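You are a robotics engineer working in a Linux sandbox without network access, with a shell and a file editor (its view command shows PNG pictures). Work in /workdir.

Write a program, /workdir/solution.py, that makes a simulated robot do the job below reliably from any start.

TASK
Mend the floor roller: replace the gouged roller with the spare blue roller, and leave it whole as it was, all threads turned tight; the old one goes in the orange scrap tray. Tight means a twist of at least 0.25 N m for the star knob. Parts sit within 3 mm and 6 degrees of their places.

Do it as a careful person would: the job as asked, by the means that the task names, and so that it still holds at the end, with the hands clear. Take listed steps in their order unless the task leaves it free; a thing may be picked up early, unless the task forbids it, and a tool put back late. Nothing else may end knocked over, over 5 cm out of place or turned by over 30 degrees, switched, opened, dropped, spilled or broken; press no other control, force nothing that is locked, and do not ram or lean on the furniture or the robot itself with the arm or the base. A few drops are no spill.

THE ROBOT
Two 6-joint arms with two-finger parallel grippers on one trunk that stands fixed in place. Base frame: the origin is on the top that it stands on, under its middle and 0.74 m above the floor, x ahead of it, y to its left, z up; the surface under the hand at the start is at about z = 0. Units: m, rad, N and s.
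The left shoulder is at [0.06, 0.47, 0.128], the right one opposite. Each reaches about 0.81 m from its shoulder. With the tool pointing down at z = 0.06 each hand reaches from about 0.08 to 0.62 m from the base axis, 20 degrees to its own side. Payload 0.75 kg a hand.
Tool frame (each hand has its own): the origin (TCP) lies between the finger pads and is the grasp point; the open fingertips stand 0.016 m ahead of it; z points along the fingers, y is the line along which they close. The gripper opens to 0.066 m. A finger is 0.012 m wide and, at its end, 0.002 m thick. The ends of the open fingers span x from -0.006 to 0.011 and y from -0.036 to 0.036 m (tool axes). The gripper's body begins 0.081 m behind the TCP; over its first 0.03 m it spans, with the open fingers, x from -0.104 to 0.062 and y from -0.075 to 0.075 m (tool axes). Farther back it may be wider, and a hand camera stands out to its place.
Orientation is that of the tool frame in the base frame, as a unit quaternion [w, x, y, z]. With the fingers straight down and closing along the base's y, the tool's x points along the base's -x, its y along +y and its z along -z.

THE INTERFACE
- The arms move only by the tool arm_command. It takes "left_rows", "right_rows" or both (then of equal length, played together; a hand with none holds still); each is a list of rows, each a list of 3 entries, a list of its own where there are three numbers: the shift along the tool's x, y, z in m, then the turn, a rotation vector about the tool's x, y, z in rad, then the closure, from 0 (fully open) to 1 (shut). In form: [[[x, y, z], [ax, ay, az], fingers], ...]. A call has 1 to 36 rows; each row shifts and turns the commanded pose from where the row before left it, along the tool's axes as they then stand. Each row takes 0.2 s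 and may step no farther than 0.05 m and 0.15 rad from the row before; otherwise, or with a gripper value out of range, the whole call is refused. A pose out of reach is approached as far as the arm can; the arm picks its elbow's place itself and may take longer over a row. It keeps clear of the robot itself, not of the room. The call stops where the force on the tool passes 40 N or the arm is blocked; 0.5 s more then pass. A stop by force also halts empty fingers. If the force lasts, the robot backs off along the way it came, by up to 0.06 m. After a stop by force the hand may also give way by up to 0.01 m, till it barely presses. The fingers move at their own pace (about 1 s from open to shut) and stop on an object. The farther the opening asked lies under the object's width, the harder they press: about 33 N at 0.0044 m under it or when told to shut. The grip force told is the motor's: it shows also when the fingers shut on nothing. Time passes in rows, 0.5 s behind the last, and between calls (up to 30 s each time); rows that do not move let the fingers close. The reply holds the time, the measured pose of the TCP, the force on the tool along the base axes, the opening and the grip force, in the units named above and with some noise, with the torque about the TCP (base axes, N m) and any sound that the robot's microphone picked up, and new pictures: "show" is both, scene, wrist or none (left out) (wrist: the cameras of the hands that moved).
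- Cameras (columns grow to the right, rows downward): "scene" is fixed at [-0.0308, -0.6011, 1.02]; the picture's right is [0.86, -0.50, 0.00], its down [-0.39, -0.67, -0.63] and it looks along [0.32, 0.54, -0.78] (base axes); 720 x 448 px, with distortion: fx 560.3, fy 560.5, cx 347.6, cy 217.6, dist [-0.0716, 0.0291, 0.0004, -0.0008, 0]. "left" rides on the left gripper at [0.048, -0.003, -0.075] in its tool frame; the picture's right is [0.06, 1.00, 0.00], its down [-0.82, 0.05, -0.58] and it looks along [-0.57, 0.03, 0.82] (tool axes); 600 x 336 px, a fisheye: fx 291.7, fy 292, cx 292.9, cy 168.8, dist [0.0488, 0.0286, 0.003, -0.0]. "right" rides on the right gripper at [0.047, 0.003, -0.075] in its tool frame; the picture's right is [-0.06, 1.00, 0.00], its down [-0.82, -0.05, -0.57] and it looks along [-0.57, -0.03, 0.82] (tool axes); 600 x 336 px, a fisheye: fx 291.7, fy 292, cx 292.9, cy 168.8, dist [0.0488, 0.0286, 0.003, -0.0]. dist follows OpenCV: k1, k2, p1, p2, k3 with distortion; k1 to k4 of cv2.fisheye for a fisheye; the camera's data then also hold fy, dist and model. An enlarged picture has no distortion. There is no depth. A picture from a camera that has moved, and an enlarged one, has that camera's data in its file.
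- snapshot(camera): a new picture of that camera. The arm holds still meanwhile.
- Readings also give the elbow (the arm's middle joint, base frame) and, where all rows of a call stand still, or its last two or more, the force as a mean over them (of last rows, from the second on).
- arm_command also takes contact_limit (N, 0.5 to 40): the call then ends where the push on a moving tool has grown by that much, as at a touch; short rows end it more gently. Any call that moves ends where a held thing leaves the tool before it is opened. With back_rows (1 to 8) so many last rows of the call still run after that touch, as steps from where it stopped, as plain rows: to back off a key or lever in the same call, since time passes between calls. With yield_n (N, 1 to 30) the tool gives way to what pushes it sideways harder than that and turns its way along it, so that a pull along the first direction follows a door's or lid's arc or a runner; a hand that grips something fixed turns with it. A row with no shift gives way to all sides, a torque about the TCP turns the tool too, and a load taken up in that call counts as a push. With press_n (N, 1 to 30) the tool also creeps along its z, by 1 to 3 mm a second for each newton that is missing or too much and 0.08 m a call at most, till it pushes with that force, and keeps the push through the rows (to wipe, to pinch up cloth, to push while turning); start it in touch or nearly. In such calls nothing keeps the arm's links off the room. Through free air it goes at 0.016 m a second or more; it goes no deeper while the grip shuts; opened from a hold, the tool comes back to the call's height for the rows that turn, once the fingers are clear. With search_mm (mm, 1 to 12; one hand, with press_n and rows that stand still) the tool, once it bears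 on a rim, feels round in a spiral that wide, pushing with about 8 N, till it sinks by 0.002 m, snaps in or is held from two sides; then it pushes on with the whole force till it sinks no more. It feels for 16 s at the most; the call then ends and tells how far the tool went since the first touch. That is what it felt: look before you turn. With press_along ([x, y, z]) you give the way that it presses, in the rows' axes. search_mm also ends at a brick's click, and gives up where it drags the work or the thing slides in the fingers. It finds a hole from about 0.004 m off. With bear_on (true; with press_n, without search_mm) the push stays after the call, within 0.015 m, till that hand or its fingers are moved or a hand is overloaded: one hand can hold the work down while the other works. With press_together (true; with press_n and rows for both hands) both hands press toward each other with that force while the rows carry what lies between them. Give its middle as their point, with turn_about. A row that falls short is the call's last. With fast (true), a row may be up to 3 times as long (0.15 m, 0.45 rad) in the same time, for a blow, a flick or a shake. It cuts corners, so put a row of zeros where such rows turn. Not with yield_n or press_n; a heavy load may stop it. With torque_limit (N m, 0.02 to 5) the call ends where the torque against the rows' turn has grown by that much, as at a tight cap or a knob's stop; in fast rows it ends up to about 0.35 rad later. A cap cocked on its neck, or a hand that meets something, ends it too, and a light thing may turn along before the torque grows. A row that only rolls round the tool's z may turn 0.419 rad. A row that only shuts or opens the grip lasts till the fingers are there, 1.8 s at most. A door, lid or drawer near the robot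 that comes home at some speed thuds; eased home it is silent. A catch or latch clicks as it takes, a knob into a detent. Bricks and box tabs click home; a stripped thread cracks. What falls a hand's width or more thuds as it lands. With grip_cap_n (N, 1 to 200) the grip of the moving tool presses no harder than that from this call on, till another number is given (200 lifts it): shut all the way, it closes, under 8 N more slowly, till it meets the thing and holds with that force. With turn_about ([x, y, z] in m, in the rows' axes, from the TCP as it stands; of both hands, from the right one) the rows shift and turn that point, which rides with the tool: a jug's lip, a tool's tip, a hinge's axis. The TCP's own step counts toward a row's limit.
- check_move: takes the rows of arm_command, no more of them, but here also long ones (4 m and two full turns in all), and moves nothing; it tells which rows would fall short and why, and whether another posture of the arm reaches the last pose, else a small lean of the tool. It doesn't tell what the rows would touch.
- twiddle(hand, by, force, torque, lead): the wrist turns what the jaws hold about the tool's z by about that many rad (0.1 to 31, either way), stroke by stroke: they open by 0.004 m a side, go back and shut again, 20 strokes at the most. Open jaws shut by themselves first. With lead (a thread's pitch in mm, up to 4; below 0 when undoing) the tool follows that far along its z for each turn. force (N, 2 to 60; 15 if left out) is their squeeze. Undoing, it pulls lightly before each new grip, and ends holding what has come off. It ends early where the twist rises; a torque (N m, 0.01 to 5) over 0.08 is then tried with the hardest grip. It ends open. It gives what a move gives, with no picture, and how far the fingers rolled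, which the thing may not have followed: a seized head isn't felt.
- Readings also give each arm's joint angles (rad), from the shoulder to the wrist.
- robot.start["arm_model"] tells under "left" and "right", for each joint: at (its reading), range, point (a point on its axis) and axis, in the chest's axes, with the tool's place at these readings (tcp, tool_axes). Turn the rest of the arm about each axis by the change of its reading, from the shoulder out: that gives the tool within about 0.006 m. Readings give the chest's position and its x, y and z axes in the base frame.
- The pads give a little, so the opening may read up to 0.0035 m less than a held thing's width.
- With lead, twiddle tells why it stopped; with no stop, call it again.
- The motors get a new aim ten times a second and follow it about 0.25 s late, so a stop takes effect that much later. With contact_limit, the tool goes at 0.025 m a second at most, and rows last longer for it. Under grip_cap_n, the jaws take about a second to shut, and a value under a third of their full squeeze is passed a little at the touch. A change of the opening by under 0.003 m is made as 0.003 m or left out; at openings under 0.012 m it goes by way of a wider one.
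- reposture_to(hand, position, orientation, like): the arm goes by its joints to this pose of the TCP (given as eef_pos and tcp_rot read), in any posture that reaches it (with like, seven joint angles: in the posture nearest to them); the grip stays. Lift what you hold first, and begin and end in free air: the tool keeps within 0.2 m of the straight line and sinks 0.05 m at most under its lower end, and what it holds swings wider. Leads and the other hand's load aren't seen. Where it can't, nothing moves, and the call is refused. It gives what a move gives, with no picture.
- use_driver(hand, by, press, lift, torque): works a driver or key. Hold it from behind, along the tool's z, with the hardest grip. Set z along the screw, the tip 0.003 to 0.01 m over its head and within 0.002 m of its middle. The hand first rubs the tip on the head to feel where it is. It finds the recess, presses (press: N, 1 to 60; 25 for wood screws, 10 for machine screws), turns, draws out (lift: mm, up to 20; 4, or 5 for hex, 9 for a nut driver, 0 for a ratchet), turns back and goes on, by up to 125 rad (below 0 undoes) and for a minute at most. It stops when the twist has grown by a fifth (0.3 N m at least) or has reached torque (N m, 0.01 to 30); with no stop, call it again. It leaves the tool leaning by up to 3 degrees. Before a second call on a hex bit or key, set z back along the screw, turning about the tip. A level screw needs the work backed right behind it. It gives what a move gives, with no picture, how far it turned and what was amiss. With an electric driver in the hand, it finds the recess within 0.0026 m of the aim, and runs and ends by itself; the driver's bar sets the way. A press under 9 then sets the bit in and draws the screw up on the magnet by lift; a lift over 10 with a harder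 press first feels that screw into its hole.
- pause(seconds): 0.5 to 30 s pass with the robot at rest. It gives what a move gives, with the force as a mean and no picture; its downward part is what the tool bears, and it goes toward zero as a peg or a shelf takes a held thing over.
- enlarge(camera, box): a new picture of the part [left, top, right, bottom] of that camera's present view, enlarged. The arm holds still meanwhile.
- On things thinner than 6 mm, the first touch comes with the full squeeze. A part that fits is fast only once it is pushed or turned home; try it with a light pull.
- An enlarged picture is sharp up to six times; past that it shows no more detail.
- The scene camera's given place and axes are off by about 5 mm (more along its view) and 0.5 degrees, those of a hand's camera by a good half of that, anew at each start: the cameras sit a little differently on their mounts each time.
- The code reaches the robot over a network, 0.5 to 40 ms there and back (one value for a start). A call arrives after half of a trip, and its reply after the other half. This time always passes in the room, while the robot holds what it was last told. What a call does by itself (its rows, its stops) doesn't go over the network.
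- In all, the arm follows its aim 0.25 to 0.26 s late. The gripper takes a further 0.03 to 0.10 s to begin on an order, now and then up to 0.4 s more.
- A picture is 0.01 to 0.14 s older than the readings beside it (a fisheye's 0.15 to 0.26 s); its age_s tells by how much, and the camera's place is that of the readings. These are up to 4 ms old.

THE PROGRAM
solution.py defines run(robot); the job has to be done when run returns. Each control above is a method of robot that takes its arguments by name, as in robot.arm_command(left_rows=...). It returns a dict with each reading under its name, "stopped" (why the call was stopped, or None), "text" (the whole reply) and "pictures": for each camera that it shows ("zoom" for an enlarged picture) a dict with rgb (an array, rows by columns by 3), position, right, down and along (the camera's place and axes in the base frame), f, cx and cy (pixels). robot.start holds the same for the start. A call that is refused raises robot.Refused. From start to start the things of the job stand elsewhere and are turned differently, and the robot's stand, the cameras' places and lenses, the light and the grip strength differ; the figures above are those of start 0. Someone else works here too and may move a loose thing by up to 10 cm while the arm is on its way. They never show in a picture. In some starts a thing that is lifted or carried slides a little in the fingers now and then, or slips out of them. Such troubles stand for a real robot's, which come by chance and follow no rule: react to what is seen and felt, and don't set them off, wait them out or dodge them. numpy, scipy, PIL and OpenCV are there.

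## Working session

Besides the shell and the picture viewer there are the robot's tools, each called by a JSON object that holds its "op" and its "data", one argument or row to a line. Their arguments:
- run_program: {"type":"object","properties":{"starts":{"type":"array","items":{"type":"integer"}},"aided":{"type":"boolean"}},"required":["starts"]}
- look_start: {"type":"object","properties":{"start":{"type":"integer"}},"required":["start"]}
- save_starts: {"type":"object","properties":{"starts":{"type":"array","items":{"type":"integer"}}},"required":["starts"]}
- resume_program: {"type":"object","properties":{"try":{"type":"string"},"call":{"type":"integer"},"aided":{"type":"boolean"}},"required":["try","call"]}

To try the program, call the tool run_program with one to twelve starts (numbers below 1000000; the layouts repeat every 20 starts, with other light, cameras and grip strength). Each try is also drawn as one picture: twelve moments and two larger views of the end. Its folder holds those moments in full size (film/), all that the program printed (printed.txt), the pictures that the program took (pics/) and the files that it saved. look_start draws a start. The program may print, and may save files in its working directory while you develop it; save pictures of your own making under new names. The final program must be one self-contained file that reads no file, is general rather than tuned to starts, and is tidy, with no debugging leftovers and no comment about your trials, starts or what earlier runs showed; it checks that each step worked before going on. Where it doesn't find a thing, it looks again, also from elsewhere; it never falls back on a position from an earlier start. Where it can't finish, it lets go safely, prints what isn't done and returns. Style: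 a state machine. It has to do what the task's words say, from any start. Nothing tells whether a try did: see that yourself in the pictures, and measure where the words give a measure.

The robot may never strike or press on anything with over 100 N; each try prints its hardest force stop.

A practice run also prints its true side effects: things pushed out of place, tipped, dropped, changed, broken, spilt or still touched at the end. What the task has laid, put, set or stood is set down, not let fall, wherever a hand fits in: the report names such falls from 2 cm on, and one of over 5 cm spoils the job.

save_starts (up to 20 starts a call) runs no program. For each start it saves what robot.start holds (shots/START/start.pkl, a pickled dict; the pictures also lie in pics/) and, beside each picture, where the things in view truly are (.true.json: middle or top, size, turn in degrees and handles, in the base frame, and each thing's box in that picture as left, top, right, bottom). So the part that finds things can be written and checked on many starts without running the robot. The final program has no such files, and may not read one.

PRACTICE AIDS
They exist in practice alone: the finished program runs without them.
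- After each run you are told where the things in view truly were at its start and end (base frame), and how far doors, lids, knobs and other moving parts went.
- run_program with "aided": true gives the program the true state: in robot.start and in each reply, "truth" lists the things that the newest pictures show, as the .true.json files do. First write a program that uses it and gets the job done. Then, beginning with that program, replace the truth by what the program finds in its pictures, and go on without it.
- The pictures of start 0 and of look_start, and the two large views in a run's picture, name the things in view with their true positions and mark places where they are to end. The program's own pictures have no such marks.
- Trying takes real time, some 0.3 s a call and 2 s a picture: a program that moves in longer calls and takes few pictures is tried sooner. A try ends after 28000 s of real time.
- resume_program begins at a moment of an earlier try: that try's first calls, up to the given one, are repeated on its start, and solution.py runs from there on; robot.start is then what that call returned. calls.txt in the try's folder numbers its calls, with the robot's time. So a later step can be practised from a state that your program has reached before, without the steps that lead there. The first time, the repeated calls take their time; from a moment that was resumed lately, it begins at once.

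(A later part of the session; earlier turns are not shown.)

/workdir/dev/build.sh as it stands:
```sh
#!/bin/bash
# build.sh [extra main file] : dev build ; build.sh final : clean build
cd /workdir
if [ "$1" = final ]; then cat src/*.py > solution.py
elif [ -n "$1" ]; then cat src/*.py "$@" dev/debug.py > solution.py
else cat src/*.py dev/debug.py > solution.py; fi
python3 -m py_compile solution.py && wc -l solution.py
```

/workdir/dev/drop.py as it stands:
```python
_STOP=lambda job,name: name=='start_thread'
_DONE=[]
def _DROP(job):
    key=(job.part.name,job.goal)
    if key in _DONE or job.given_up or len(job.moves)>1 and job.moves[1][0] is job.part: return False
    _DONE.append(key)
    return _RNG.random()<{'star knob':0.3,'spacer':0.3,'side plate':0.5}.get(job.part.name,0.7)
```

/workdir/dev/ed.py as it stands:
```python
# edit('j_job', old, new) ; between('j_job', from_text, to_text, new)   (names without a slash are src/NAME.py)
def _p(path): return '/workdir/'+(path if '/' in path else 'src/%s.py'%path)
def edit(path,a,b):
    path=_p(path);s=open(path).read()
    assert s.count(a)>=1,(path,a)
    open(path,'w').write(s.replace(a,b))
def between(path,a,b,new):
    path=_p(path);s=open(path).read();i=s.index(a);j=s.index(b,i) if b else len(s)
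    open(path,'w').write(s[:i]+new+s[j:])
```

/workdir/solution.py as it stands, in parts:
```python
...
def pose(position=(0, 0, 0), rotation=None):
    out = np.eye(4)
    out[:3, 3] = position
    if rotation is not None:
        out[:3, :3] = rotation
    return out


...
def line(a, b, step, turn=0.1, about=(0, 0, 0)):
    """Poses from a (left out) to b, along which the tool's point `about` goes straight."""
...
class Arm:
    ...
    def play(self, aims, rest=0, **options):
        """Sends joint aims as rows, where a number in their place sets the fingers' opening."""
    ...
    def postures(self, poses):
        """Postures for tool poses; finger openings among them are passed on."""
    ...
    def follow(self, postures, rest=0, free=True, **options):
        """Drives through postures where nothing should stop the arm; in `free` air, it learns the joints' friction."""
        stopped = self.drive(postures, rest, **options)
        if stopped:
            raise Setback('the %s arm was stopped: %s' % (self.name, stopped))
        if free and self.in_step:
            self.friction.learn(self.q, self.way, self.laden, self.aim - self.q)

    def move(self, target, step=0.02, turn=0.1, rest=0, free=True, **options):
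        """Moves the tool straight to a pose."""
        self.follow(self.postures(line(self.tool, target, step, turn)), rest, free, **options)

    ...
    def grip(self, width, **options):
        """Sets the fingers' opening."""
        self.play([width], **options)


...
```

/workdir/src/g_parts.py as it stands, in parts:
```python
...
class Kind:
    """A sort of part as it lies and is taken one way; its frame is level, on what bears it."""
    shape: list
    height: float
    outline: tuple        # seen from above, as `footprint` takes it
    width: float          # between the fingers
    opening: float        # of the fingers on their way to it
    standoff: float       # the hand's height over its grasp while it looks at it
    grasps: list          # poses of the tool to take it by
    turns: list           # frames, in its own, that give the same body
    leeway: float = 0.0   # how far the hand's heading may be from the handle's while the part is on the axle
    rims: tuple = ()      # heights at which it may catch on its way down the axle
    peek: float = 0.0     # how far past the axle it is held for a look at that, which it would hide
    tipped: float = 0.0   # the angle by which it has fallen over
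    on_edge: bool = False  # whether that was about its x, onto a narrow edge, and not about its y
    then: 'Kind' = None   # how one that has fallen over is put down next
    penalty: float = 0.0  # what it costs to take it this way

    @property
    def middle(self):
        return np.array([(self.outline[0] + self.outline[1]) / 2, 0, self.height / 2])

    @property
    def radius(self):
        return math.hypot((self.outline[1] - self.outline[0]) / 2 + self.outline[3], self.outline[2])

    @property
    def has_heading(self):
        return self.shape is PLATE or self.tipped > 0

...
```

```bash
cd /workdir && python3 - <<'E'
import re
p='src/g_parts.py';s=open(p).read()
a=s.index("    outline: tuple        # seen");b=s.index("\n\n    @property\n    def middle")
lines=s[a:b].split('\n')
new=[]
for l in lines:
    code,c=l.split('#',1)
    new.append(code.rstrip().ljust(27)+'#'+c)
s=s[:a]+'\n'.join(new)+s[b:]
open(p,'w').write(s)
E
sed -n 12,32p src/g_parts.py; awk 'length>120' src/*.py; python3 dev/unused.py; cat src/a_geometry.py src/e_arm.py
```

```text
@dataclasses.dataclass(eq=False)
class Kind:
    """A sort of part as it lies and is taken one way; its frame is level, on what bears it."""
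    shape: list
    height: float
    outline: tuple         # seen from above, as `footprint` takes it
    width: float           # between the fingers
    opening: float         # of the fingers on their way to it
    standoff: float        # the hand's height over its grasp while it looks at it
    grasps: list           # poses of the tool to take it by
    turns: list            # frames, in its own, that give the same body
    leeway: float = 0.0    # how far the hand's heading may be from the handle's while the part is on the axle
    rims: tuple = ()       # heights at which it may catch on its way down the axle
    peek: float = 0.0      # how far past the axle it is held for a look at that, which it would hide
    tipped: float = 0.0    # the angle by which it has fallen over
    on_edge: bool = False  # whether that was about its x, onto a narrow edge, and not about its y
    then: 'Kind' = None    # how one that has fallen over is put down next
    penalty: float = 0.0   # what it costs to take it this way

never loaded: ['_']
unused in hides {'eye', 'grow'}
"""Mends the floor roller: takes off the star knob, side plate, outer roller and spacer, puts the gouged roller in the
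scrap tray, and builds the stack up again with the spare.

Things are found by their colours in wide pictures, and then exactly by fitting their shapes to the edges in enlarged
ones. Each look at the roller's jig also refines what is known of the errors in the arms' readings. `Job` is the state
machine; `Workplace` keeps what is known, and `Arm` drives an arm.
"""
import contextlib
import dataclasses
import functools
import itertools
import math
import operator

import cv2
import numpy as np
from scipy.spatial import ConvexHull
from scipy.spatial.transform import Rotation

MM = 0.001
DEG = math.pi / 180
UP = np.array([0.0, 0.0, 1.0])
FIRST, SCORE = operator.itemgetter(0), operator.attrgetter('score')


# ---------------------------------------------------------------- poses (4 x 4 matrices)

def pose(position=(0, 0, 0), rotation=None):
    out = np.eye(4)
    out[:3, 3] = position
    if rotation is not None:
        out[:3, :3] = rotation
    return out


def spin(vector):
    return cv2.Rodrigues(np.asarray(vector, float))[0]


def spin_vector(rotation):
    return Rotation.from_matrix(rotation).as_rotvec()


def placed(x, y, z=0.0, yaw=0.0):
    return pose((x, y, z), spin(UP * yaw))


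def inverse(frame):
    return pose(-frame[:3, :3].T @ frame[:3, 3], frame[:3, :3].T)


def carry(frame, points):
    return np.asarray(points, float) @ frame[:3, :3].T + frame[:3, 3]


def nudge(twist):
    """The pose of a small shift and turn, given as six numbers."""
    return pose(twist[:3], spin(twist[3:]))


def difference(a, b):
    """The twist that leads from pose a to pose b, in a's axes."""
    step = inverse(a) @ b
    return np.concatenate([step[:3, 3], spin_vector(step[:3, :3])])


def skew(v):
    return np.array([[0, -v[2], v[1]], [v[2], 0, -v[0]], [-v[1], v[0], 0]])


def adjoint(frame):
    """Takes a twist given in a frame's own axes to the axes that the frame is given in."""
    out = np.zeros((6, 6))
    out[:3, :3] = out[3:, 3:] = frame[:3, :3]
    out[:3, 3:] = skew(frame[:3, 3]) @ frame[:3, :3]
    return out


def spread(shift, turn, about=(0, 0, 0)):
    """Covariance of a twist from the standard deviations of its shift and of its turn about a point."""
    root = adjoint(pose(about)) * np.concatenate([np.broadcast_to(shift, 3), np.broadcast_to(turn, 3)])
    return root @ root.T


def shifted(frame, shift):
    return pose(frame[:3, 3] + shift, frame[:3, :3])


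def wrap(angle, period=2 * math.pi):
    return (angle + period / 2) % period - period / 2


def yaw_of(frame):
    return math.atan2(frame[1, 0], frame[0, 0])


def unit(v):
    return v / np.maximum(np.linalg.norm(v, axis=-1, keepdims=True), 1e-12)


# ---------------------------------------------------------------- an arm

OPEN = 0.066


class Setback(Exception):
    """A step did not work out; the job is taken up again from a fresh look."""


def tool_axes(heading, tilt):
    """The tool leaning by `tilt` from straight down toward `heading`, with its camera on the upper side."""
    z = np.array([math.sin(tilt) * math.cos(heading), math.sin(tilt) * math.sin(heading), -math.cos(tilt)])
    y = np.array([math.sin(heading), -math.cos(heading), 0.0])
    return np.column_stack([np.cross(y, z), y, z])


def line(a, b, step, turn=0.1, about=(0, 0, 0)):
    """Poses from a (left out) to b, along which the tool's point `about` goes straight."""
    begin, end = carry(a, about), carry(b, about)
    twist = spin_vector(a[:3, :3].T @ b[:3, :3])
    count = max(1, math.ceil(max(np.linalg.norm(end - begin) / step, np.linalg.norm(twist) / turn)))
    return [pose(begin + (end - begin) * s, a[:3, :3] @ spin(twist * s)) @ pose(-np.asarray(about, float))
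            for s in np.arange(1, count + 1) / count]


class Friction:
    """The lead that each joint's aim needs, against the joint's sag and past its friction. Both grow with the
    weight that the joint bears; a Kalman filter for each joint refines the figures."""

    # For each joint, in mrad: sag, sag by the arm's lever, sag by a roller's lever, friction, friction by the lever.
    USUAL = np.array([[0.0, 0, 0, 2.6, 0], [1.1, -50, -4, 2.6, 30], [1.9, -36, -8, 1.5, 22],
                      [0.0, -41, -15, 2.6, 0], [0.0, -16, -20, 3.4, 0], [0.0, 0, 0, 2.9, 0]])
    DOUBT = np.array([1.5, 5, 4, 1.0, 4])
    SCATTER = (2.5, 3.0, 4.5, 4.0, 4.0, 5.0)
    SHARES = np.array([[0, 0, 0], [0.25, 0.55, 0.2], [0, 0.75, 0.25], [0, 0, 1], [0, 0, 1], [0, 0, 0]])

    def __init__(self, chain):
        self.chain = chain
        self.figures = self.USUAL.copy()
        self.covariance = np.tile(np.diag(self.DOUBT ** 2), (6, 1, 1))

    def terms(self, q, way, laden):
        tool, points, axes = self.chain.frames(q)
        weights = np.array([points[2], points[3], tool[:3, 3]])
        levers = np.cross(weights - points[:, None], axes[:, None]) @ UP
        lever = np.sum(levers * self.SHARES, axis=1)
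        return np.column_stack([np.ones(6), lever, laden * levers[:, 2], way, way * np.abs(lever)])

    def lead(self, q, way, laden):
        return np.sum(self.terms(q, np.broadcast_to(way, 6), laden) * self.figures, axis=1) * 1e-3

    def learn(self, q, way, laden, lead):
        surprises = np.clip((lead - self.lead(q, way, laden)) * 1e3, -10, 10)
        for joint, terms in enumerate(self.terms(q, way, laden)):
            if way[joint]:
                covariance = self.covariance[joint]
                covariance[0, 0] += 0.2
                gain = covariance @ terms / (terms @ covariance @ terms + self.SCATTER[joint] ** 2)
                self.figures[joint] += gain * surprises[joint]
                covariance -= np.outer(gain, terms @ covariance)


class Arm:
    """Drives one arm to true poses, allowing for the errors of its readings and for the friction of its joints.

    `errors` holds the joints' zero errors, their passing play, and a twist of the camera on its mount."""

    PLAY = np.array([0.08, 0.1, 0.1, 0.2, 0.15, 0.2]) * DEG

    def __init__(self, robot, name):
        self.robot, self.name = robot, name
        self.chain = Chain(robot.start, name)
        self.take(robot.start)
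        self.command = self.read.copy()
        self.aim = self.q.copy()
        self.friction, self.way, self.in_step = Friction(self.chain), np.zeros(6), False
        self.width = OPEN
        self.load, self.hold = None, None
        self.lens = View(robot.start['pictures'][name])
        self.told_mount = inverse(self.read) @ self.lens.told
        self.errors = np.zeros(18)
        self.seen_at = self.q.copy()

    def take(self, reply):
        w, x, y, z = reply[self.name + '_tcp_rot']
        self.read = pose(reply[self.name + '_eef_pos'], Rotation.from_quat([x, y, z, w]).as_matrix())
        q = np.array(reply[self.name + '_joint angles'])[[0, 1, 3, 4, 5, 6]]
        weight = np.array([10.0, 10, 10, 1, 1, 1])
        slopes = self.chain.jacobian(q) * weight[:, None]
        miss = difference(self.chain.forward(q), self.read) * weight
        self.q = q + np.linalg.solve(slopes.T @ slopes + np.eye(6), slopes.T @ miss)
        self.opening = reply[self.name + '_opening']
        self.squeeze = reply[self.name + '_gripper_force']
        self.force = np.array(reply[self.name + '_contact_force'])
        self.moment = np.array(reply[self.name + '_moment'])
        self.reply = reply

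    @property
    def offsets(self):
        return self.errors[:6] + self.errors[6:12]

    @property
    def tool(self):
        return self.chain.forward(self.q + self.offsets)

    @property
    def mount(self):
        return self.told_mount @ nudge(self.errors[12:])

    @property
    def camera(self):
        return self.tool @ self.mount

    @property
    def laden(self):
        return bool(self.load) and self.load.kind.shape is ROLLER

    def posture(self, tool, near=None):
        """The joint readings at which the tool truly has this pose."""
        q = self.chain.solve(tool, near)
        return None if q is None else q - self.offsets

    def play(self, aims, rest=0, **options):
        """Sends joint aims as rows, where a number in their place sets the fingers' opening."""
        rows, still = [], [0.0, 0.0, 0.0]
        for aim in aims:
            if np.isscalar(aim):
                self.width = float(np.clip(aim, 0, OPEN))
                rows.append([still, still, 1 - self.width / OPEN])
                continue
            for target in line(self.command, self.chain.forward(aim), 0.045, 0.4 if options.get('fast') else 0.145):
                step = difference(self.command, target).round(4)
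                rows.append([step[:3].tolist(), step[3:].tolist(), 1 - self.width / OPEN])
                self.command = self.command @ nudge(step)
            self.aim = aim
        rows += [[still, still, 1 - self.width / OPEN]] * rest
        self.in_step &= not options.get('fast')
        for first in range(0, len(rows), 36):
            self.take(self.robot.arm_command(**{self.name + '_rows': rows[first:first + 36]}, **options))
            if self.reply['stopped'] or 'out of reach' in self.reply['text']:
                self.aim, self.command, self.in_step = self.q.copy(), self.read.copy(), False
                return self.reply['stopped'] or 'out of reach'
        return None

    def reposture(self, q):
        """Goes to a posture by the robot's own means, which leaves the commanded pose exactly known."""
        aim = q + self.friction.lead(q, 0, self.laden)
        command = self.chain.forward(aim)
        x, y, z, w = Rotation.from_matrix(command[:3, :3]).as_quat()
        self.take(self.robot.reposture_to(hand=self.name, position=command[:3, 3].tolist(), orientation=[w, x, y, z],
                                          like=np.insert(aim, 2, 0).tolist()))
        self.in_step = not self.reply['stopped']
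        self.aim, self.command = (aim, command) if self.in_step else (self.q.copy(), self.read.copy())

    def get_in_step(self):
        """Stops and fast rows leave the commanded pose unsure; this settles it anew where the arm stands."""
        with contextlib.suppress(self.robot.Refused):
            self.reposture(self.q)

    def drive(self, postures, rest=0, **options):
        """Goes through postures, with each joint's aim ahead of it by the lead that overcomes its friction."""
        aims, last, lead = [], self.q, self.aim - self.q
        self.way = np.zeros(6)
        for q in postures:
            if not np.isscalar(q):
                going = np.abs(q - last) > 0.0006
                self.way = np.where(going, np.sign(q - last), self.way)
                last = np.where(going, q, last)
                back, forth = (self.friction.lead(last, way, self.laden) for way in (-1, 1))
                lead = np.where(going, np.where(self.way > 0, forth, back), np.clip(lead, back, forth))
            aims.append(q if np.isscalar(q) else last + lead)
        return self.play(aims, rest, **options)

    def postures(self, poses):
        """Postures for tool poses; finger openings among them are passed on."""
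        out, last = [], self.q
        for item in poses:
            if not np.isscalar(item):
                item = last = self.posture(item, last)
                if last is None or self.chain.room(last) < 0.02:
                    raise Setback('a pose is out of the %s arm\'s reach' % self.name)
            out.append(item)
        return out

    def follow(self, postures, rest=0, free=True, **options):
        """Drives through postures where nothing should stop the arm; in `free` air, it learns the joints' friction."""
        stopped = self.drive(postures, rest, **options)
        if stopped:
            raise Setback('the %s arm was stopped: %s' % (self.name, stopped))
        if free and self.in_step:
            self.friction.learn(self.q, self.way, self.laden, self.aim - self.q)

    def move(self, target, step=0.02, turn=0.1, rest=0, free=True, **options):
        """Moves the tool straight to a pose."""
        self.follow(self.postures(line(self.tool, target, step, turn)), rest, free, **options)

    def settle(self, target, within=1.1 * MM, point=(0, 0, 0), tries=3, free=True):
        """Corrects the pose in small steps until the tool's `point` is where the target has it."""
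        for _ in range(tries):
            miss = difference(self.tool @ pose(point), target @ pose(point))
            askew = np.linalg.norm(miss[3:]) > 0.6 * DEG
            if np.linalg.norm(miss[:3]) < within and not askew:
                break
            slopes = adjoint(pose(-np.asarray(point, float))) @ self.chain.jacobian(self.q + self.offsets)
            weight = np.array([1, 1, 1, 0.1, 0.1, 0.1])
            best = None
            for joints in ([0, 1, 2, 3, 4, 5],) if askew else ([0], [1], [2], [0, 1], [0, 2], [1, 2], [0, 1, 2]):
                weight[3:] = 0.1 if askew else 0.0
                step = np.zeros(6)
                rows = slopes[:, joints] * weight[:, None]
                step[joints] = np.linalg.solve(rows.T @ rows + 1e-5 * np.eye(len(joints)), rows.T @ (miss * weight))
                cost = np.linalg.norm((miss - slopes @ step) * weight) + 0.15 * MM * len(joints)
                if best is None or cost < best[0]:
                    best = cost, step
            self.follow([self.q + best[1]], free=free)

    def grip(self, width, **options):
        """Sets the fingers' opening."""
        self.play([width], **options)


# ---------------------------------------------------------------- what is known of arms and jig

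class Calibration:
    """A Kalman filter over both arms' errors and the jig's place (x, y, z, yaw)."""

    ZERO_ERRORS = np.array([1.0, 0.6, 0.7, 2.5, 2.0, 2.0]) * DEG

    def __init__(self, arms):
        self.arms = arms
        self.place = np.zeros(4)
        arm = np.concatenate([self.ZERO_ERRORS, Arm.PLAY, [2.2 * MM] * 3, [0.2 * DEG] * 3])
        self.covariance = np.diag(np.concatenate([arm, arm, [0.02, 0.02, 1 * MM, 5 * DEG]]) ** 2)

    @property
    def jig(self):
        return placed(*self.place)

    def state(self):
        return np.concatenate([arm.errors for arm in self.arms] + [self.place])

    def adopt(self, state):
        self.arms[0].errors, self.arms[1].errors, self.place = np.split(state.copy(), [18, 36])

    def age(self, arm):
        """The joints' play changes as the arm moves."""
        keep = math.exp(-0.05 - np.linalg.norm(arm.q - arm.seen_at) / 0.6)
        part = np.arange(6, 12) + 18 * self.arms.index(arm)
        arm.errors[6:12] *= keep
        self.covariance[part] *= keep
        self.covariance[:, part] *= keep
        self.covariance[part, part] += (1 - keep ** 2) * Arm.PLAY ** 2
        arm.seen_at = arm.q.copy()

    def slopes(self, predict):
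        """A predicted frame, and its twist by each number of the state."""
        state, frame, out = self.state(), predict(), np.zeros((6, 40))
        for index in range(40):
            self.adopt(state + 1e-6 * (np.arange(40) == index))
            out[:, index] = difference(frame, predict()) / 1e-6
        self.adopt(state)
        return frame, out

    def expect(self, predict):
        frame, slopes = self.slopes(predict)
        return frame, slopes @ self.covariance @ slopes.T

    def update(self, arm, predict, fit, floor):
        """Takes a fit in; where that belies what was known, the arm's joints are doubted anew."""
        noise = np.linalg.inv(fit.information + np.eye(6)) + floor
        before, joints = self.state(), np.arange(6) + 18 * self.arms.index(arm)
        frame, slopes = self.slopes(predict)
        surprise = difference(frame, fit.frame)
        for share in (0.03, 0.1, 0.3, 1):
            if surprise @ np.linalg.solve(slopes @ self.covariance @ slopes.T + noise, surprise) > 40:
                self.covariance[joints, joints] += (share * self.ZERO_ERRORS) ** 2
        for _ in range(3):
            frame, slopes = self.slopes(predict)
            gain = self.covariance @ slopes.T @ np.linalg.inv(slopes @ self.covariance @ slopes.T + noise)
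            self.adopt(before + gain @ (difference(frame, fit.frame) + slopes @ (self.state() - before)))
        self.covariance -= gain @ slopes @ self.covariance
        self.covariance = (self.covariance + self.covariance.T) / 2
```

```bash
cd /workdir && grep -n "\.grip(\|\.move(" src/*.py | grep -v "free=False)$" | cut -c1-160; cat src/b_vision.py src/c_kinematics.py src/d_shapes.py
```

```text
src/j_job.py:299:        arm.move(shifted(tool, UP * 0.008), 0.012)
src/j_job.py:304:        arm.grip(0.0)
src/j_job.py:381:        arm.move(self.tool_for(floor + 0.012), 0.012)
src/j_job.py:396:            arm.move(self.tool_for(CLEAR), 0.012)
src/j_job.py:415:        arm.move(tool, 0.004, free=free)
src/j_job.py:439:        arm.move(shifted(arm.tool, UP * part.kind.standoff), 0.012, rest=2)
src/j_job.py:545:                arm.grip(0.0)
src/j_job.py:568:            arm.grip(0.0)


# ---------------------------------------------------------------- pictures

# How a material differs from what lies round it, as weights on log(red, green, blue).
CONTRAST = {'blue': (-0.7, 0.0, 0.7), 'unblue': (0.7, 0.0, -0.7), 'bright': (0.5, 0.5, 0.5),
            'dark': (-0.8, -0.5, -0.2), 'orange': (0.8, 0.2, -0.5), 'any': None}
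LOOKS = list(CONTRAST)


class View:
    """A picture with its lens."""

    def __init__(self, picture):
        self.rgb = np.asarray(picture['rgb'])
        self.size = np.array(self.rgb.shape[1::-1])
        axes = np.column_stack([picture[k] for k in ('right', 'down', 'along')])
        self.told = pose(picture['position'], Rotation.from_matrix(axes).as_matrix())
        self.focal = np.array([picture['f'], picture.get('fy', picture['f'])])
        self.centre = np.array([picture['cx'], picture['cy']])
        self.fisheye = picture.get('model') == 'fisheye'
        self.lens = np.asarray(picture.get('dist', np.zeros(5)), float)
        smooth = cv2.GaussianBlur(self.rgb.astype(np.float32), (0, 0), 0.9)
        self.log = np.log(smooth + 0.25 * float(np.median(smooth)) + 6)

    def project(self, points):
        """Pixels of points given in the camera's axes."""
        k = self.lens
        off = np.hypot(points[..., 0], points[..., 1]) + 1e-9
        if self.fisheye:
            a = np.minimum(np.arctan2(off, points[..., 2]), 1.6)
            radius = a * (1 + k[0] * a ** 2 + k[1] * a ** 4 + k[2] * a ** 6 + k[3] * a ** 8)
        else:
            a = off / np.maximum(points[..., 2], 1e-4)
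            near = np.minimum(a, 1.2)
            radius = a * (1 + k[0] * near ** 2 + k[1] * near ** 4)
        return self.centre + self.focal * points[..., :2] * (radius / off)[..., None]

    def rays(self, pixels):
        """Directions, in the camera's axes, of pixels."""
        flat = (np.asarray(pixels, float) - self.centre) / self.focal
        angles = np.linspace(0, 1.45, 600)
        along = np.column_stack([np.sin(angles), 0 * angles, np.cos(angles)])
        table = (self.project(along)[:, 0] - self.centre[0]) / self.focal[0]
        a = np.interp(np.linalg.norm(flat, axis=-1), table, angles)[..., None]
        return np.concatenate([unit(flat) * np.sin(a), np.cos(a)], axis=-1)

    def inside(self, pixels, margin=3):
        return np.all((pixels >= margin) & (pixels <= self.size - 1 - margin), axis=-1)

    def sample(self, pixels):
        """Log colours at pixels."""
        flat = pixels.reshape(len(pixels), -1, 2).astype(np.float32)
        out = cv2.remap(self.log, flat, None, cv2.INTER_LINEAR, borderMode=cv2.BORDER_REPLICATE)
        return out.reshape(pixels.shape[:-1] + (3,))


def contrast(step, look):
    """How well a change of colour (inner less outer side) suits a material's edge."""
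    weights = CONTRAST[look]
    if weights is None:
        grey = step.mean(axis=-1, keepdims=True)
        return np.linalg.norm(step - 0.6 * grey, axis=-1) * 1.2
    return np.maximum(step @ np.array(weights, np.float32), 0)


# ---------------------------------------------------------------- shapes

class Solid:
    """A convex solid. It hides what lies behind it; with a look, its edges are sought in pictures."""

    def __init__(self, corners, look=None, creases=False):
        self.corners = np.asarray(corners, float)
        self.look, self.creases = look, creases
        hull = ConvexHull(self.corners)
        self.planes = np.unique(hull.equations.round(6), axis=0)
        self.middle = self.corners.mean(axis=0)
        self.radius = np.linalg.norm(self.corners - self.middle, axis=1).max()
        face, side = np.nonzero(hull.neighbors > np.arange(len(hull.simplices))[:, None])
        ends = np.column_stack([hull.simplices[face, (side + 1) % 3], hull.simplices[face, (side + 2) % 3]])
        normals = np.stack([hull.equations[face, :3], hull.equations[hull.neighbors[face, side], :3]], axis=1)
        bend = np.sum(normals[:, 0] * normals[:, 1], axis=1)
        real = bend < 0.99999
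        self.ends, self.normals, self.sharp = self.corners[ends[real]], normals[real], bend[real] < 0.3

    def edges(self, eye):
        """Its visible edges: their ends, the way out of the solid, and their look."""
        front = np.einsum('nij,nj->ni', self.normals, eye - self.ends[:, 0]) > 0
        outline = front[:, 0] != front[:, 1]
        found = [(self.ends[outline], self.normals[outline].sum(axis=1), self.look)]
        if self.creases:
            crease = front.all(axis=1) & self.sharp
            found.append((self.ends[crease], self.normals[crease, 0] - self.normals[crease, 1], 'any'))
        return found

    def hides(self, eye, points, grow=-0.2 * MM):
        way = points - eye
        reach = np.clip(way @ (self.middle - eye) / np.sum(way * way, axis=1), 0, 1)
        near = np.linalg.norm(eye + way * reach[:, None] - self.middle, axis=1) < self.radius + abs(grow)
        hidden = np.zeros(len(points), bool)
        if near.any():
            rate = way[near] @ self.planes[:, :3].T
            rate[np.abs(rate) < 1e-12] = 1e-12
            cross = (grow - self.planes[:, 3] - self.planes[:, :3] @ eye) / rate
            enter = np.where(rate < 0, cross, 0).max(axis=1)
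            leave = np.where(rate > 0, cross, 1).min(axis=1)
            hidden[near] = enter < np.minimum(leave, 1)
        return hidden


class Mark:
    """A closed line on an upper face, such as the rim of a hole; its look is that of its inner side."""

    def __init__(self, points, look):
        self.corners = np.asarray(points, float)
        self.look = look
        self.ends = np.stack([self.corners, np.roll(self.corners, -1, axis=0)], axis=1)

    def edges(self, eye):
        count = len(self.ends) if eye[2] > self.corners[0, 2] else 0
        outward = self.ends.mean(axis=1) - self.corners.mean(axis=0)
        return [(self.ends[:count], unit(outward[:count]), self.look)]

    def hides(self, eye, points, grow=0.0):
        return np.zeros(len(points), bool)


def ring(radius, z, x=0.0, y=0.0, count=40):
    a = np.linspace(0, 2 * math.pi, count, endpoint=False)
    return np.column_stack([x + radius * np.cos(a), y + radius * np.sin(a), np.full(count, z)])


def cylinder(radius, low, high, chamfer=0.0, x=0.0, count=40):
    rings = [(radius, low + chamfer), (radius, high - chamfer)]
    if chamfer:
        rings += [(radius - chamfer, low), (radius - chamfer, high)]
    return np.vstack([ring(r, z, x, 0.0, count) for r, z in rings])


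def block(xs, ys, zs):
    return np.array([[x, y, z] for x in xs for y in ys for z in zs])


# ---------------------------------------------------------------- fitting a shape to a picture

class Outline:
    """Points along the edges of a shape that a camera should see, with the shape at `frame` in its axes.

    `others` lists (shape, frame in the camera's axes, margin) for what else may hide it."""

    def __init__(self, view, shape, frame, others=(), spacing=5.0):
        eye = inverse(frame)[:3, 3]
        found = [(ends, out, look, index) for index, solid in enumerate(shape) if solid.look
                 for ends, out, look in solid.edges(eye) if len(ends)]
        ends, out = (np.concatenate([f[k] for f in found]) for k in (0, 1))
        look = np.concatenate([np.full(len(f[0]), LOOKS.index(f[2])) for f in found])
        owner = np.concatenate([np.full(len(f[0]), f[3]) for f in found])
        pieces = np.ceil(np.linalg.norm(ends[:, 1] - ends[:, 0], axis=1) / (6 * MM)).astype(int)
        edge = np.repeat(np.arange(len(ends)), pieces)
        part = np.arange(len(edge)) - np.repeat(np.cumsum(pieces) - pieces, pieces)
        step = (ends[edge, 1] - ends[edge, 0]) / pieces[edge, None]
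        begin = ends[edge, 0] + step * part[:, None]
        a, b = view.project(carry(frame, begin)), view.project(carry(frame, begin + step))
        length = np.linalg.norm(b - a, axis=1) * (view.inside(a, -40) & view.inside(b, -40))
        total = np.cumsum(length)
        at = np.arange(spacing / 2, total[-1], spacing)
        pick = np.searchsorted(total, at)
        points = begin[pick] + step[pick] * (1 - (total[pick] - at) / length[pick])[:, None]
        edge = edge[pick]
        seen = carry(frame, points)
        keep = view.inside(view.project(seen))
        for index, solid in enumerate(shape):
            test = keep & (owner[edge] != index)
            keep[test] = ~solid.hides(eye, points[test])
        for other, where, margin in others:
            back = inverse(where)
            for solid in other:
                keep[keep] = ~solid.hides(back[:3, 3], carry(back, seen[keep]), margin)
        self.view, self.points, edge = view, points[keep], edge[keep]
        self.along, self.out = unit(ends[edge, 1] - ends[edge, 0]), out[edge]
        self.look, self.owner = look[edge], owner[edge]

    def lay(self, frame):
        """Pixels, outward normals and the pixels' derivatives by a twist of the shape."""
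        seen, tiny = carry(frame, self.points), 1e-5
        pixels = self.view.project(seen)
        by_shift = np.stack([self.view.project(seen + tiny * axis) - pixels for axis in frame[:3, :3].T], axis=2) / tiny
        tangent = unit(np.einsum('nij,nj->ni', by_shift, self.along))
        normals = np.column_stack([-tangent[:, 1], tangent[:, 0]])
        normals *= np.where(np.einsum('ni,nij,nj->n', normals, by_shift, self.out) < 0, -1, 1)[:, None]
        return pixels, normals, np.concatenate([by_shift, np.cross(self.points[:, None], by_shift)], axis=2)

    def match(self, pixels, normals, width):
        """For each point, the offset of the likeliest edge across it, and that edge's strength (0 to 1)."""
        offsets = np.arange(-math.ceil(2.5 * width) - 2, math.ceil(2.5 * width) + 3)
        tangent = np.column_stack([normals[:, 1], -normals[:, 0]])
        line = pixels[:, None] + normals[:, None] * offsets[:, None]
        colours = sum(self.view.sample(line + tangent[:, None] * t) for t in (-2.0, 0.0, 2.0)) / 3
        steps, offsets = colours[:, :-2] - colours[:, 2:], offsets[1:-1]
        answer = np.zeros(steps.shape[:2])
        for index in np.unique(self.look):
            answer[self.look == index] = contrast(steps[self.look == index], LOOKS[index])
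        left, mid, right = answer[:, :-2], answer[:, 1:-1], answer[:, 2:]
        strength = mid ** 2 / (mid ** 2 + 0.07 ** 2) * ((mid >= left) & (mid > right))
        place = offsets[1:-1] + np.clip(0.5 * (left - right) / np.minimum(left + right - 2 * mid, -1e-6), -0.5, 0.5)
        best = np.argmax(strength * np.sqrt(mid) * np.exp(-0.5 * (place / width) ** 2), axis=1)
        rows = np.arange(len(best))
        return place[rows, best], strength[rows, best]


class Fit:
    """Where a shape was found: its frame in the camera's axes, the information (inverse covariance) of a twist of
    it, and the share of its outline that lies on edges."""

    def __init__(self, frame, information=np.zeros((6, 6)), score=0.0, count=0):
        self.frame, self.information, self.score, self.count = frame, information, score, count


def refine(view, shape, frame, prior, covariance, others=(), widths=(4, 3, 2, 1.5, 1.2, 1.2)):
    """Pulls the shape's outline from `frame` onto the picture's edges, held loosely to the prior."""
    stiffness = np.linalg.inv(covariance)
    for turn, width in enumerate(widths):
        if turn % 2 == 0:
            outline = Outline(view, shape, frame, others)
            count = len(outline.points)
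            if count < 12:
                return Fit(frame)
        pixels, normals, slopes = outline.lay(frame)
        offset, strength = outline.match(pixels, normals, width)
        rows = np.einsum('ni,nij->nj', normals, slopes)
        pull, step = difference(frame, prior), np.zeros(6)
        for _ in range(4):
            weight = strength / (1 + ((offset - rows @ step) / (0.6 * width)) ** 2) ** 2
            information = (rows.T * weight) @ rows * min(1.0, 80 / count) / 0.6 ** 2
            step = np.linalg.solve(information + stiffness,
                                   (rows.T * weight) @ offset * min(1.0, 80 / count) / 0.6 ** 2 + stiffness @ pull)
        frame = frame @ nudge(step)
    score = float(np.mean(strength * np.exp(-0.5 * ((offset - rows @ step) / 1.2) ** 2)))
    return Fit(frame, information, score, count)


def edge_maps(view, looks, reach):
    """Edge strength by look and direction (16 of them), smeared over `reach` pixels, at half size."""
    small = cv2.resize(view.log, None, fx=0.5, fy=0.5, interpolation=cv2.INTER_AREA)
    dx, dy = (cv2.Sobel(small, cv2.CV_32F, *order, scale=0.25) for order in ((1, 0), (0, 1)))
    size = max(1, round(reach / 2))
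    disc = cv2.getStructuringElement(cv2.MORPH_ELLIPSE, (2 * size + 1,) * 2)
    maps = np.zeros((len(LOOKS), 16) + small.shape[:2], np.float32)
    for index in looks:
        answers = np.stack([contrast(-dx * math.cos(a) - dy * math.sin(a), LOOKS[index])
                            for a in np.arange(16) * math.pi / 8])
        answers *= (answers / (answers.max(axis=0) + 1e-6)) ** 8
        for direction, answer in enumerate(answers):
            strength = (answer ** 2 / (answer ** 2 + 0.12 ** 2)).astype(np.float32)
            maps[index, direction] = cv2.GaussianBlur(cv2.dilate(strength, disc), (0, 0), 0.7 * size)
    return maps


def locate(view, shape, prior, covariance, others=()):
    """Finds a shape whose frame in the camera's axes is known as roughly as `covariance` says."""
    outline = Outline(view, shape, prior, others)
    if len(outline.points) < 12:
        return Fit(prior)
    slopes = outline.lay(prior)[2]
    blur = math.sqrt(np.mean(np.einsum('nij,jk,nik->n', slopes, covariance, slopes)))
    guesses = [prior]
    if blur > 3:
        outline = Outline(view, shape, prior, others, spacing=5.0 * max(1, len(outline.points) / 160))
        pixels, normals, slopes = outline.lay(prior)
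        direction = np.round(np.arctan2(normals[:, 1], normals[:, 0]) * 8 / math.pi).astype(int) % 16
        maps = edge_maps(view, np.unique(outline.look), np.clip(blur / 8, 2, 5))
        slopes, root = slopes.reshape(-1, 6).astype(np.float32), np.linalg.cholesky(covariance)
        chance = np.random.default_rng(0)

        def rate(draws):
            at = ((pixels.astype(np.float32).ravel() + (draws @ root.T).astype(np.float32) @ slopes.T) / 2).astype(int)
            u, v = np.clip(at[:, 0::2], 0, maps.shape[3] - 1), np.clip(at[:, 1::2], 0, maps.shape[2] - 1)
            return maps[outline.look, direction, v, u].mean(axis=1) - 0.002 * np.sum(draws ** 2, axis=1)

        draws = chance.normal(size=(int(np.clip(150 * blur, 1000, 8000)), 6)) * 1.2
        draws = draws[np.argsort(-rate(draws))[:16]]
        for scale in np.geomspace(0.5, min(0.1, 2 / blur), 7):
            trials = draws[:, None] + chance.normal(size=(len(draws), 80, 6)) * scale
            trials[:, 0] = draws
            marks = rate(trials.reshape(-1, 6)).reshape(len(draws), -1)
            draws = trials[np.arange(len(draws)), marks.argmax(axis=1)]
        twists = []
        for twist in draws[np.argsort(-marks.max(axis=1))] @ root.T:
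            if len(twists) < 3 and all(np.abs(slopes @ (twist - t)).mean() > 2 for t in twists):
                twists.append(twist)
        guesses += [prior @ nudge(twist) for twist in twists]
    fits = [refine(view, shape, guess, prior, covariance, others) for guess in guesses]
    return max(fits, key=SCORE)


# ---------------------------------------------------------------- the arm's joints

class Chain:
    """An arm's six joints: base turn, shoulder, elbow, forearm roll, wrist bend, hand roll."""

    def __init__(self, start, name):
        model = start['arm_model'][name]
        point = np.array(model['point']) + start['chest position']
        self.side = 1 if point[1, 1] > 0 else -1
        self.shoulder = point[1]
        self.limits = np.array(model['range'])[[0, 1, 3, 4, 5, 6]]
        self.upper = float(np.linalg.norm(point[3] - point[1]))
        self.fore = float(np.linalg.norm(point[5] - point[3]))
        self.hand = float(np.linalg.norm(np.array(model['tcp']) + start['chest position'] - point[5]))
        self.crook = math.acos((point[3, 2] - point[1, 2]) / self.upper) * self._leaning(point, model) - model['at'][1]

    @staticmethod
    def _leaning(point, model):
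        return np.sign(np.cross(model['axis'][1], UP) @ (point[3] - point[1]))

    def frames(self, q):
        """Tool pose, and a point on and the direction of each joint's axis."""
        def about_y(a):
            return np.array([[math.cos(a), 0, math.sin(a)], [0, 1, 0], [-math.sin(a), 0, math.cos(a)]])

        def about_z(a):
            return np.array([[math.cos(a), -math.sin(a), 0], [math.sin(a), math.cos(a), 0], [0, 0, 1]])

        turn = about_z(-self.side * q[0])
        elbow = self.shoulder + self.upper * (turn @ about_y(q[1] + self.crook))[:, 2]
        forearm = turn @ about_y(q[1] + q[2]) @ about_z(-self.side * q[3])
        wrist = elbow + self.fore * forearm[:, 2]
        tool = forearm @ about_y(q[4]) @ about_z(-self.side * q[5])
        points = np.array([self.shoulder, self.shoulder, elbow, wrist, wrist, wrist])
        axes = np.array([-self.side * UP, turn[:, 1], turn[:, 1], -self.side * forearm[:, 2], forearm[:, 1],
                         -self.side * tool[:, 2]])
        return pose(wrist + self.hand * tool[:, 2], tool), points, axes

    def forward(self, q):
        return self.frames(q)[0]

    def jacobian(self, q):
        """Twist of the tool, in its own axes, by each joint."""
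        tool, points, axes = self.frames(q)
        return np.vstack([(np.cross(axes, tool[:3, 3] - points) @ tool[:3, :3]).T, (axes @ tool[:3, :3]).T])

    def solve(self, tool, near=None):
        """Joint angles with the elbow up and the wrist bent forward; None where the pose is too far off."""
        way = tool[:3, 3] - self.hand * tool[:3, 2] - self.shoulder
        span = np.linalg.norm(way)
        if not 0.05 < span < self.upper + self.fore:
            return None
        base = -self.side * math.atan2(way[1], way[0])
        lift = math.acos((self.upper ** 2 + span ** 2 - self.fore ** 2) / (2 * self.upper * span))
        bend = math.pi - math.acos((self.upper ** 2 + self.fore ** 2 - span ** 2) / (2 * self.upper * self.fore))
        q = np.array([base, math.acos(way[2] / span) - lift - self.crook, bend + self.crook, 0, 0, 0])
        rest = self.forward(q)[:3, :3].T @ tool[:3, :3]
        q[3] = -self.side * math.atan2(rest[1, 2], rest[0, 2])
        q[4] = math.acos(np.clip(rest[2, 2], -1, 1))
        q[5] = -self.side * math.atan2(rest[2, 1], -rest[2, 0])
        if near is not None:
            q[3::2] = near[3::2] + wrap(q[3::2] - near[3::2])
        return q

    def room(self, q):
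        """How far (rad) a posture is from the joints' ends and from a nearly straight elbow or wrist."""
        return min((q - self.limits[:, 0]).min(), (self.limits[:, 1] - q).min(), q[2] - self.crook - 0.25, q[4] - 0.1)


# ---------------------------------------------------------------- the shapes of the work (m)

def knob_ring(z, inset=0.0):
    a = np.linspace(0, 2 * math.pi, 48, endpoint=False)
    radius = 0.0188 + 0.0012 * np.cos(6 * a) - inset
    return np.column_stack([radius * np.cos(a), radius * np.sin(a), np.full(48, z)])


def lying(points, z):
    """Turns an upright cylinder so that it lies along x at height z."""
    return points[:, ::-1] + [0, 0, z]


def moved(shape, frame, seen=True):
    """A copy of a shape at another place; one that is not seen only hides."""
    return [Solid(carry(frame, s.corners), s.look if seen else None, s.creases) if isinstance(s, Solid)
            else Mark(carry(frame, s.corners), s.look if seen else None) for s in shape]


PIN_X, BOARD_TOP, POST_TOP, PIN_TOP, STUD_TOP = 0.042, 0.0116, 0.211, 0.221, 0.230
THREAD_TOP = 0.2267    # the knob's underside where its thread begins to bite
TRAY, TRAY_FLOOR, TRAY_RIM = (-0.075, 0.075, 0.06, 0.0), 0.004, 0.03

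# Loose parts have their origin under the middle of the hole that takes the axle.
ROLLER = [Solid(cylinder(0.025, 0, 0.058, 0.002), 'blue'), Mark(ring(0.0068, 0.058, count=24), 'dark')]
SPACER = [Solid(cylinder(0.019, 0, 0.008, 0.0005), 'bright'), Mark(ring(0.0068, 0.008, count=24), 'any')]
PLATE = [Solid(block((-0.016, 0.058), (-0.016, 0.016), (0, 0.008)), 'any', True),
         Mark(ring(0.0046, 0.008, 0.0, count=24), 'any'), Mark(ring(0.0046, 0.008, PIN_X, count=24), 'any')]
KNOB = [Solid(np.vstack([knob_ring(0.0114, 0.0027), knob_ring(0.0141), knob_ring(0.0253), knob_ring(0.028, 0.0027)]),
              'any'),
        Solid(cylinder(0.0097, 0, 0.014, count=24), 'any')]

# The roller's frame in its wooden jig: origin on the table under the axle, x along the handle.
FRAME = [Solid(block((-0.045, 0.2), (-0.05, 0.05), (0, BOARD_TOP)), 'bright', True),
         Solid(block((-0.028, 0.05), (-0.029, 0.029), (0.011, 0.019))),
         Solid(block((0.038, 0.075), (-0.03, 0.03), (0.011, 0.052))),
         Solid(block((0.1597, 0.1803), (-0.029, 0.029), (0.011, 0.104))),
         Solid(block((0.16, 0.18), (0.0115, 0.03), (0.011, 0.1284)), 'bright', True),
         Solid(block((0.16, 0.18), (-0.03, -0.0115), (0.011, 0.1284)), 'bright', True),
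         Solid(lying(cylinder(0.011, 0.05, 0.22, count=24), 0.115), 'any'),
         Solid(lying(cylinder(0.018, 0.2, 0.315, count=16), 0.115)),
         Solid(block((0.034, 0.0577), (-0.0157, 0.0157), (0.012, POST_TOP)), 'any', True),
         Solid(cylinder(0.004, 0.21, PIN_TOP, 0.001, PIN_X, 24), 'any'),
         Solid(cylinder(0.006, 0.02, POST_TOP, 0.001, count=24), 'any'),
         Solid(cylinder(0.004, 0.209, STUD_TOP, 0.001, count=24), 'any'),
         Solid(cylinder(0.025, 0.02, 0.078, 0.002), 'blue'),
         Solid(cylinder(0.019, 0.078, 0.086, 0.0005), 'bright')]


def finger_shape(opening):
    """The two fingers in the tool's axes: the pointed ends, and the thick roots that only hide."""
    end = np.vstack([block((0.0086, -0.0011), (0, 0.0027), (0.016,)),
                     block((0.0196, -0.0213), (0.0056, 0.0276), (-0.04,))])
    root = np.array([[x, y, z] for y in (0.003, 0.05)
                     for x, z in ((0.023, -0.03), (0.032, -0.045), (0.032, -0.07), (-0.03, -0.07), (-0.019, -0.035))])
    return [Solid((corners + [0, opening / 2, 0]) * [1, side, 1], look)
            for side in (1, -1) for corners, look in ((end, 'any'), (root, None))]
```

```bash
cd /workdir && grep -n "\.move(" src/*.py dev/debug.py dev/drop.py | cut -c1-140; python3 - <<'E'
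import sys; sys.path.insert(0,'dev')
from ed import *
edit('e_arm','''    def grip(self, width, **options):
        """Sets the fingers' opening."""
        self.play([width], **options)''','''    def grip(self, width):
        """Sets the fingers' opening."""
        self.play([width])''')
edit('e_arm','''    def move(self, target, step=0.02, turn=0.1, rest=0, free=True, **options):
        """Moves the tool straight to a pose."""
        self.follow(self.postures(line(self.tool, target, step, turn)), rest, free, **options)''','''    def move(self, target, step, rest=0, free=True):
        """Moves the tool straight to a pose, by at most `step` a row."""
        self.follow(self.postures(line(self.tool, target, step)), rest, free)''')
E
grep -n "grip\b.*=\|Arm\.grip\|Arm\.move" dev/debug.py dev/drop.py | head
rm -rf src_bak_044; cp -r src src_bak_044; dev/build.sh final; cp solution.py dev/solution_final_044.py; rm -f s[0-9][0-9][0-9]_*.pkl; grep -n -i "debug\|truth\|open(\|pickle\|start [0-9]\|run 0\|trial" solution.py | head
```

```text
src/j_job.py:299:        arm.move(shifted(tool, UP * 0.008), 0.012)
src/j_job.py:301:        arm.move(tool, 0.004, free=False)
src/j_job.py:381:        arm.move(self.tool_for(floor + 0.012), 0.012)
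src/j_job.py:384:            arm.move(self.tool_for(height), 0.004, free=False)
src/j_job.py:396:            arm.move(self.tool_for(CLEAR), 0.012)
src/j_job.py:406:        arm.move(self.tool_for(part.seat + 0.003), 0.01, free=False)
src/j_job.py:407:        arm.move(self.tool_for(part.seat - 0.002), 0.003, free=False)
src/j_job.py:415:        arm.move(tool, 0.004, free=free)
src/j_job.py:424:            self.arm.move(self.tool_for(rim - 0.007, **offset), 0.003, free=False)
src/j_job.py:439:        arm.move(shifted(arm.tool, UP * part.kind.standoff), 0.012, rest=2)
src/j_job.py:446:        arm.move(shifted(arm.tool, across * (edge.opening / 2 + 0.008)), 0.004, free=False)
src/j_job.py:495:        arm.move(shifted(before, UP * 0.007), 0.004, free=False)
src/j_job.py:525:        arm.move(self.tool_for(THREAD_TOP - 0.003), 0.003, free=False)
2129 solution.py
381:            trials = draws[:, None] + chance.normal(size=(len(draws), 80, 6)) * scale
382:            trials[:, 0] = draws
383:            marks = rate(trials.reshape(-1, 6)).reshape(len(draws), -1)
384:            draws = trials[np.arange(len(draws)), marks.argmax(axis=1)]
1162:        trial = bow + chance.normal(size=(2, 6)) * (chance.random((2, 6)) < 0.4) * size * [[1], [0.4]]
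1163:        trial_cost = crowding(sweep(up[-1], down[-1], trial)) + 0.003 * np.linalg.norm(trial)
1164:        if trial_cost < cost:
1165:            cost, bow = trial_cost, trial
```

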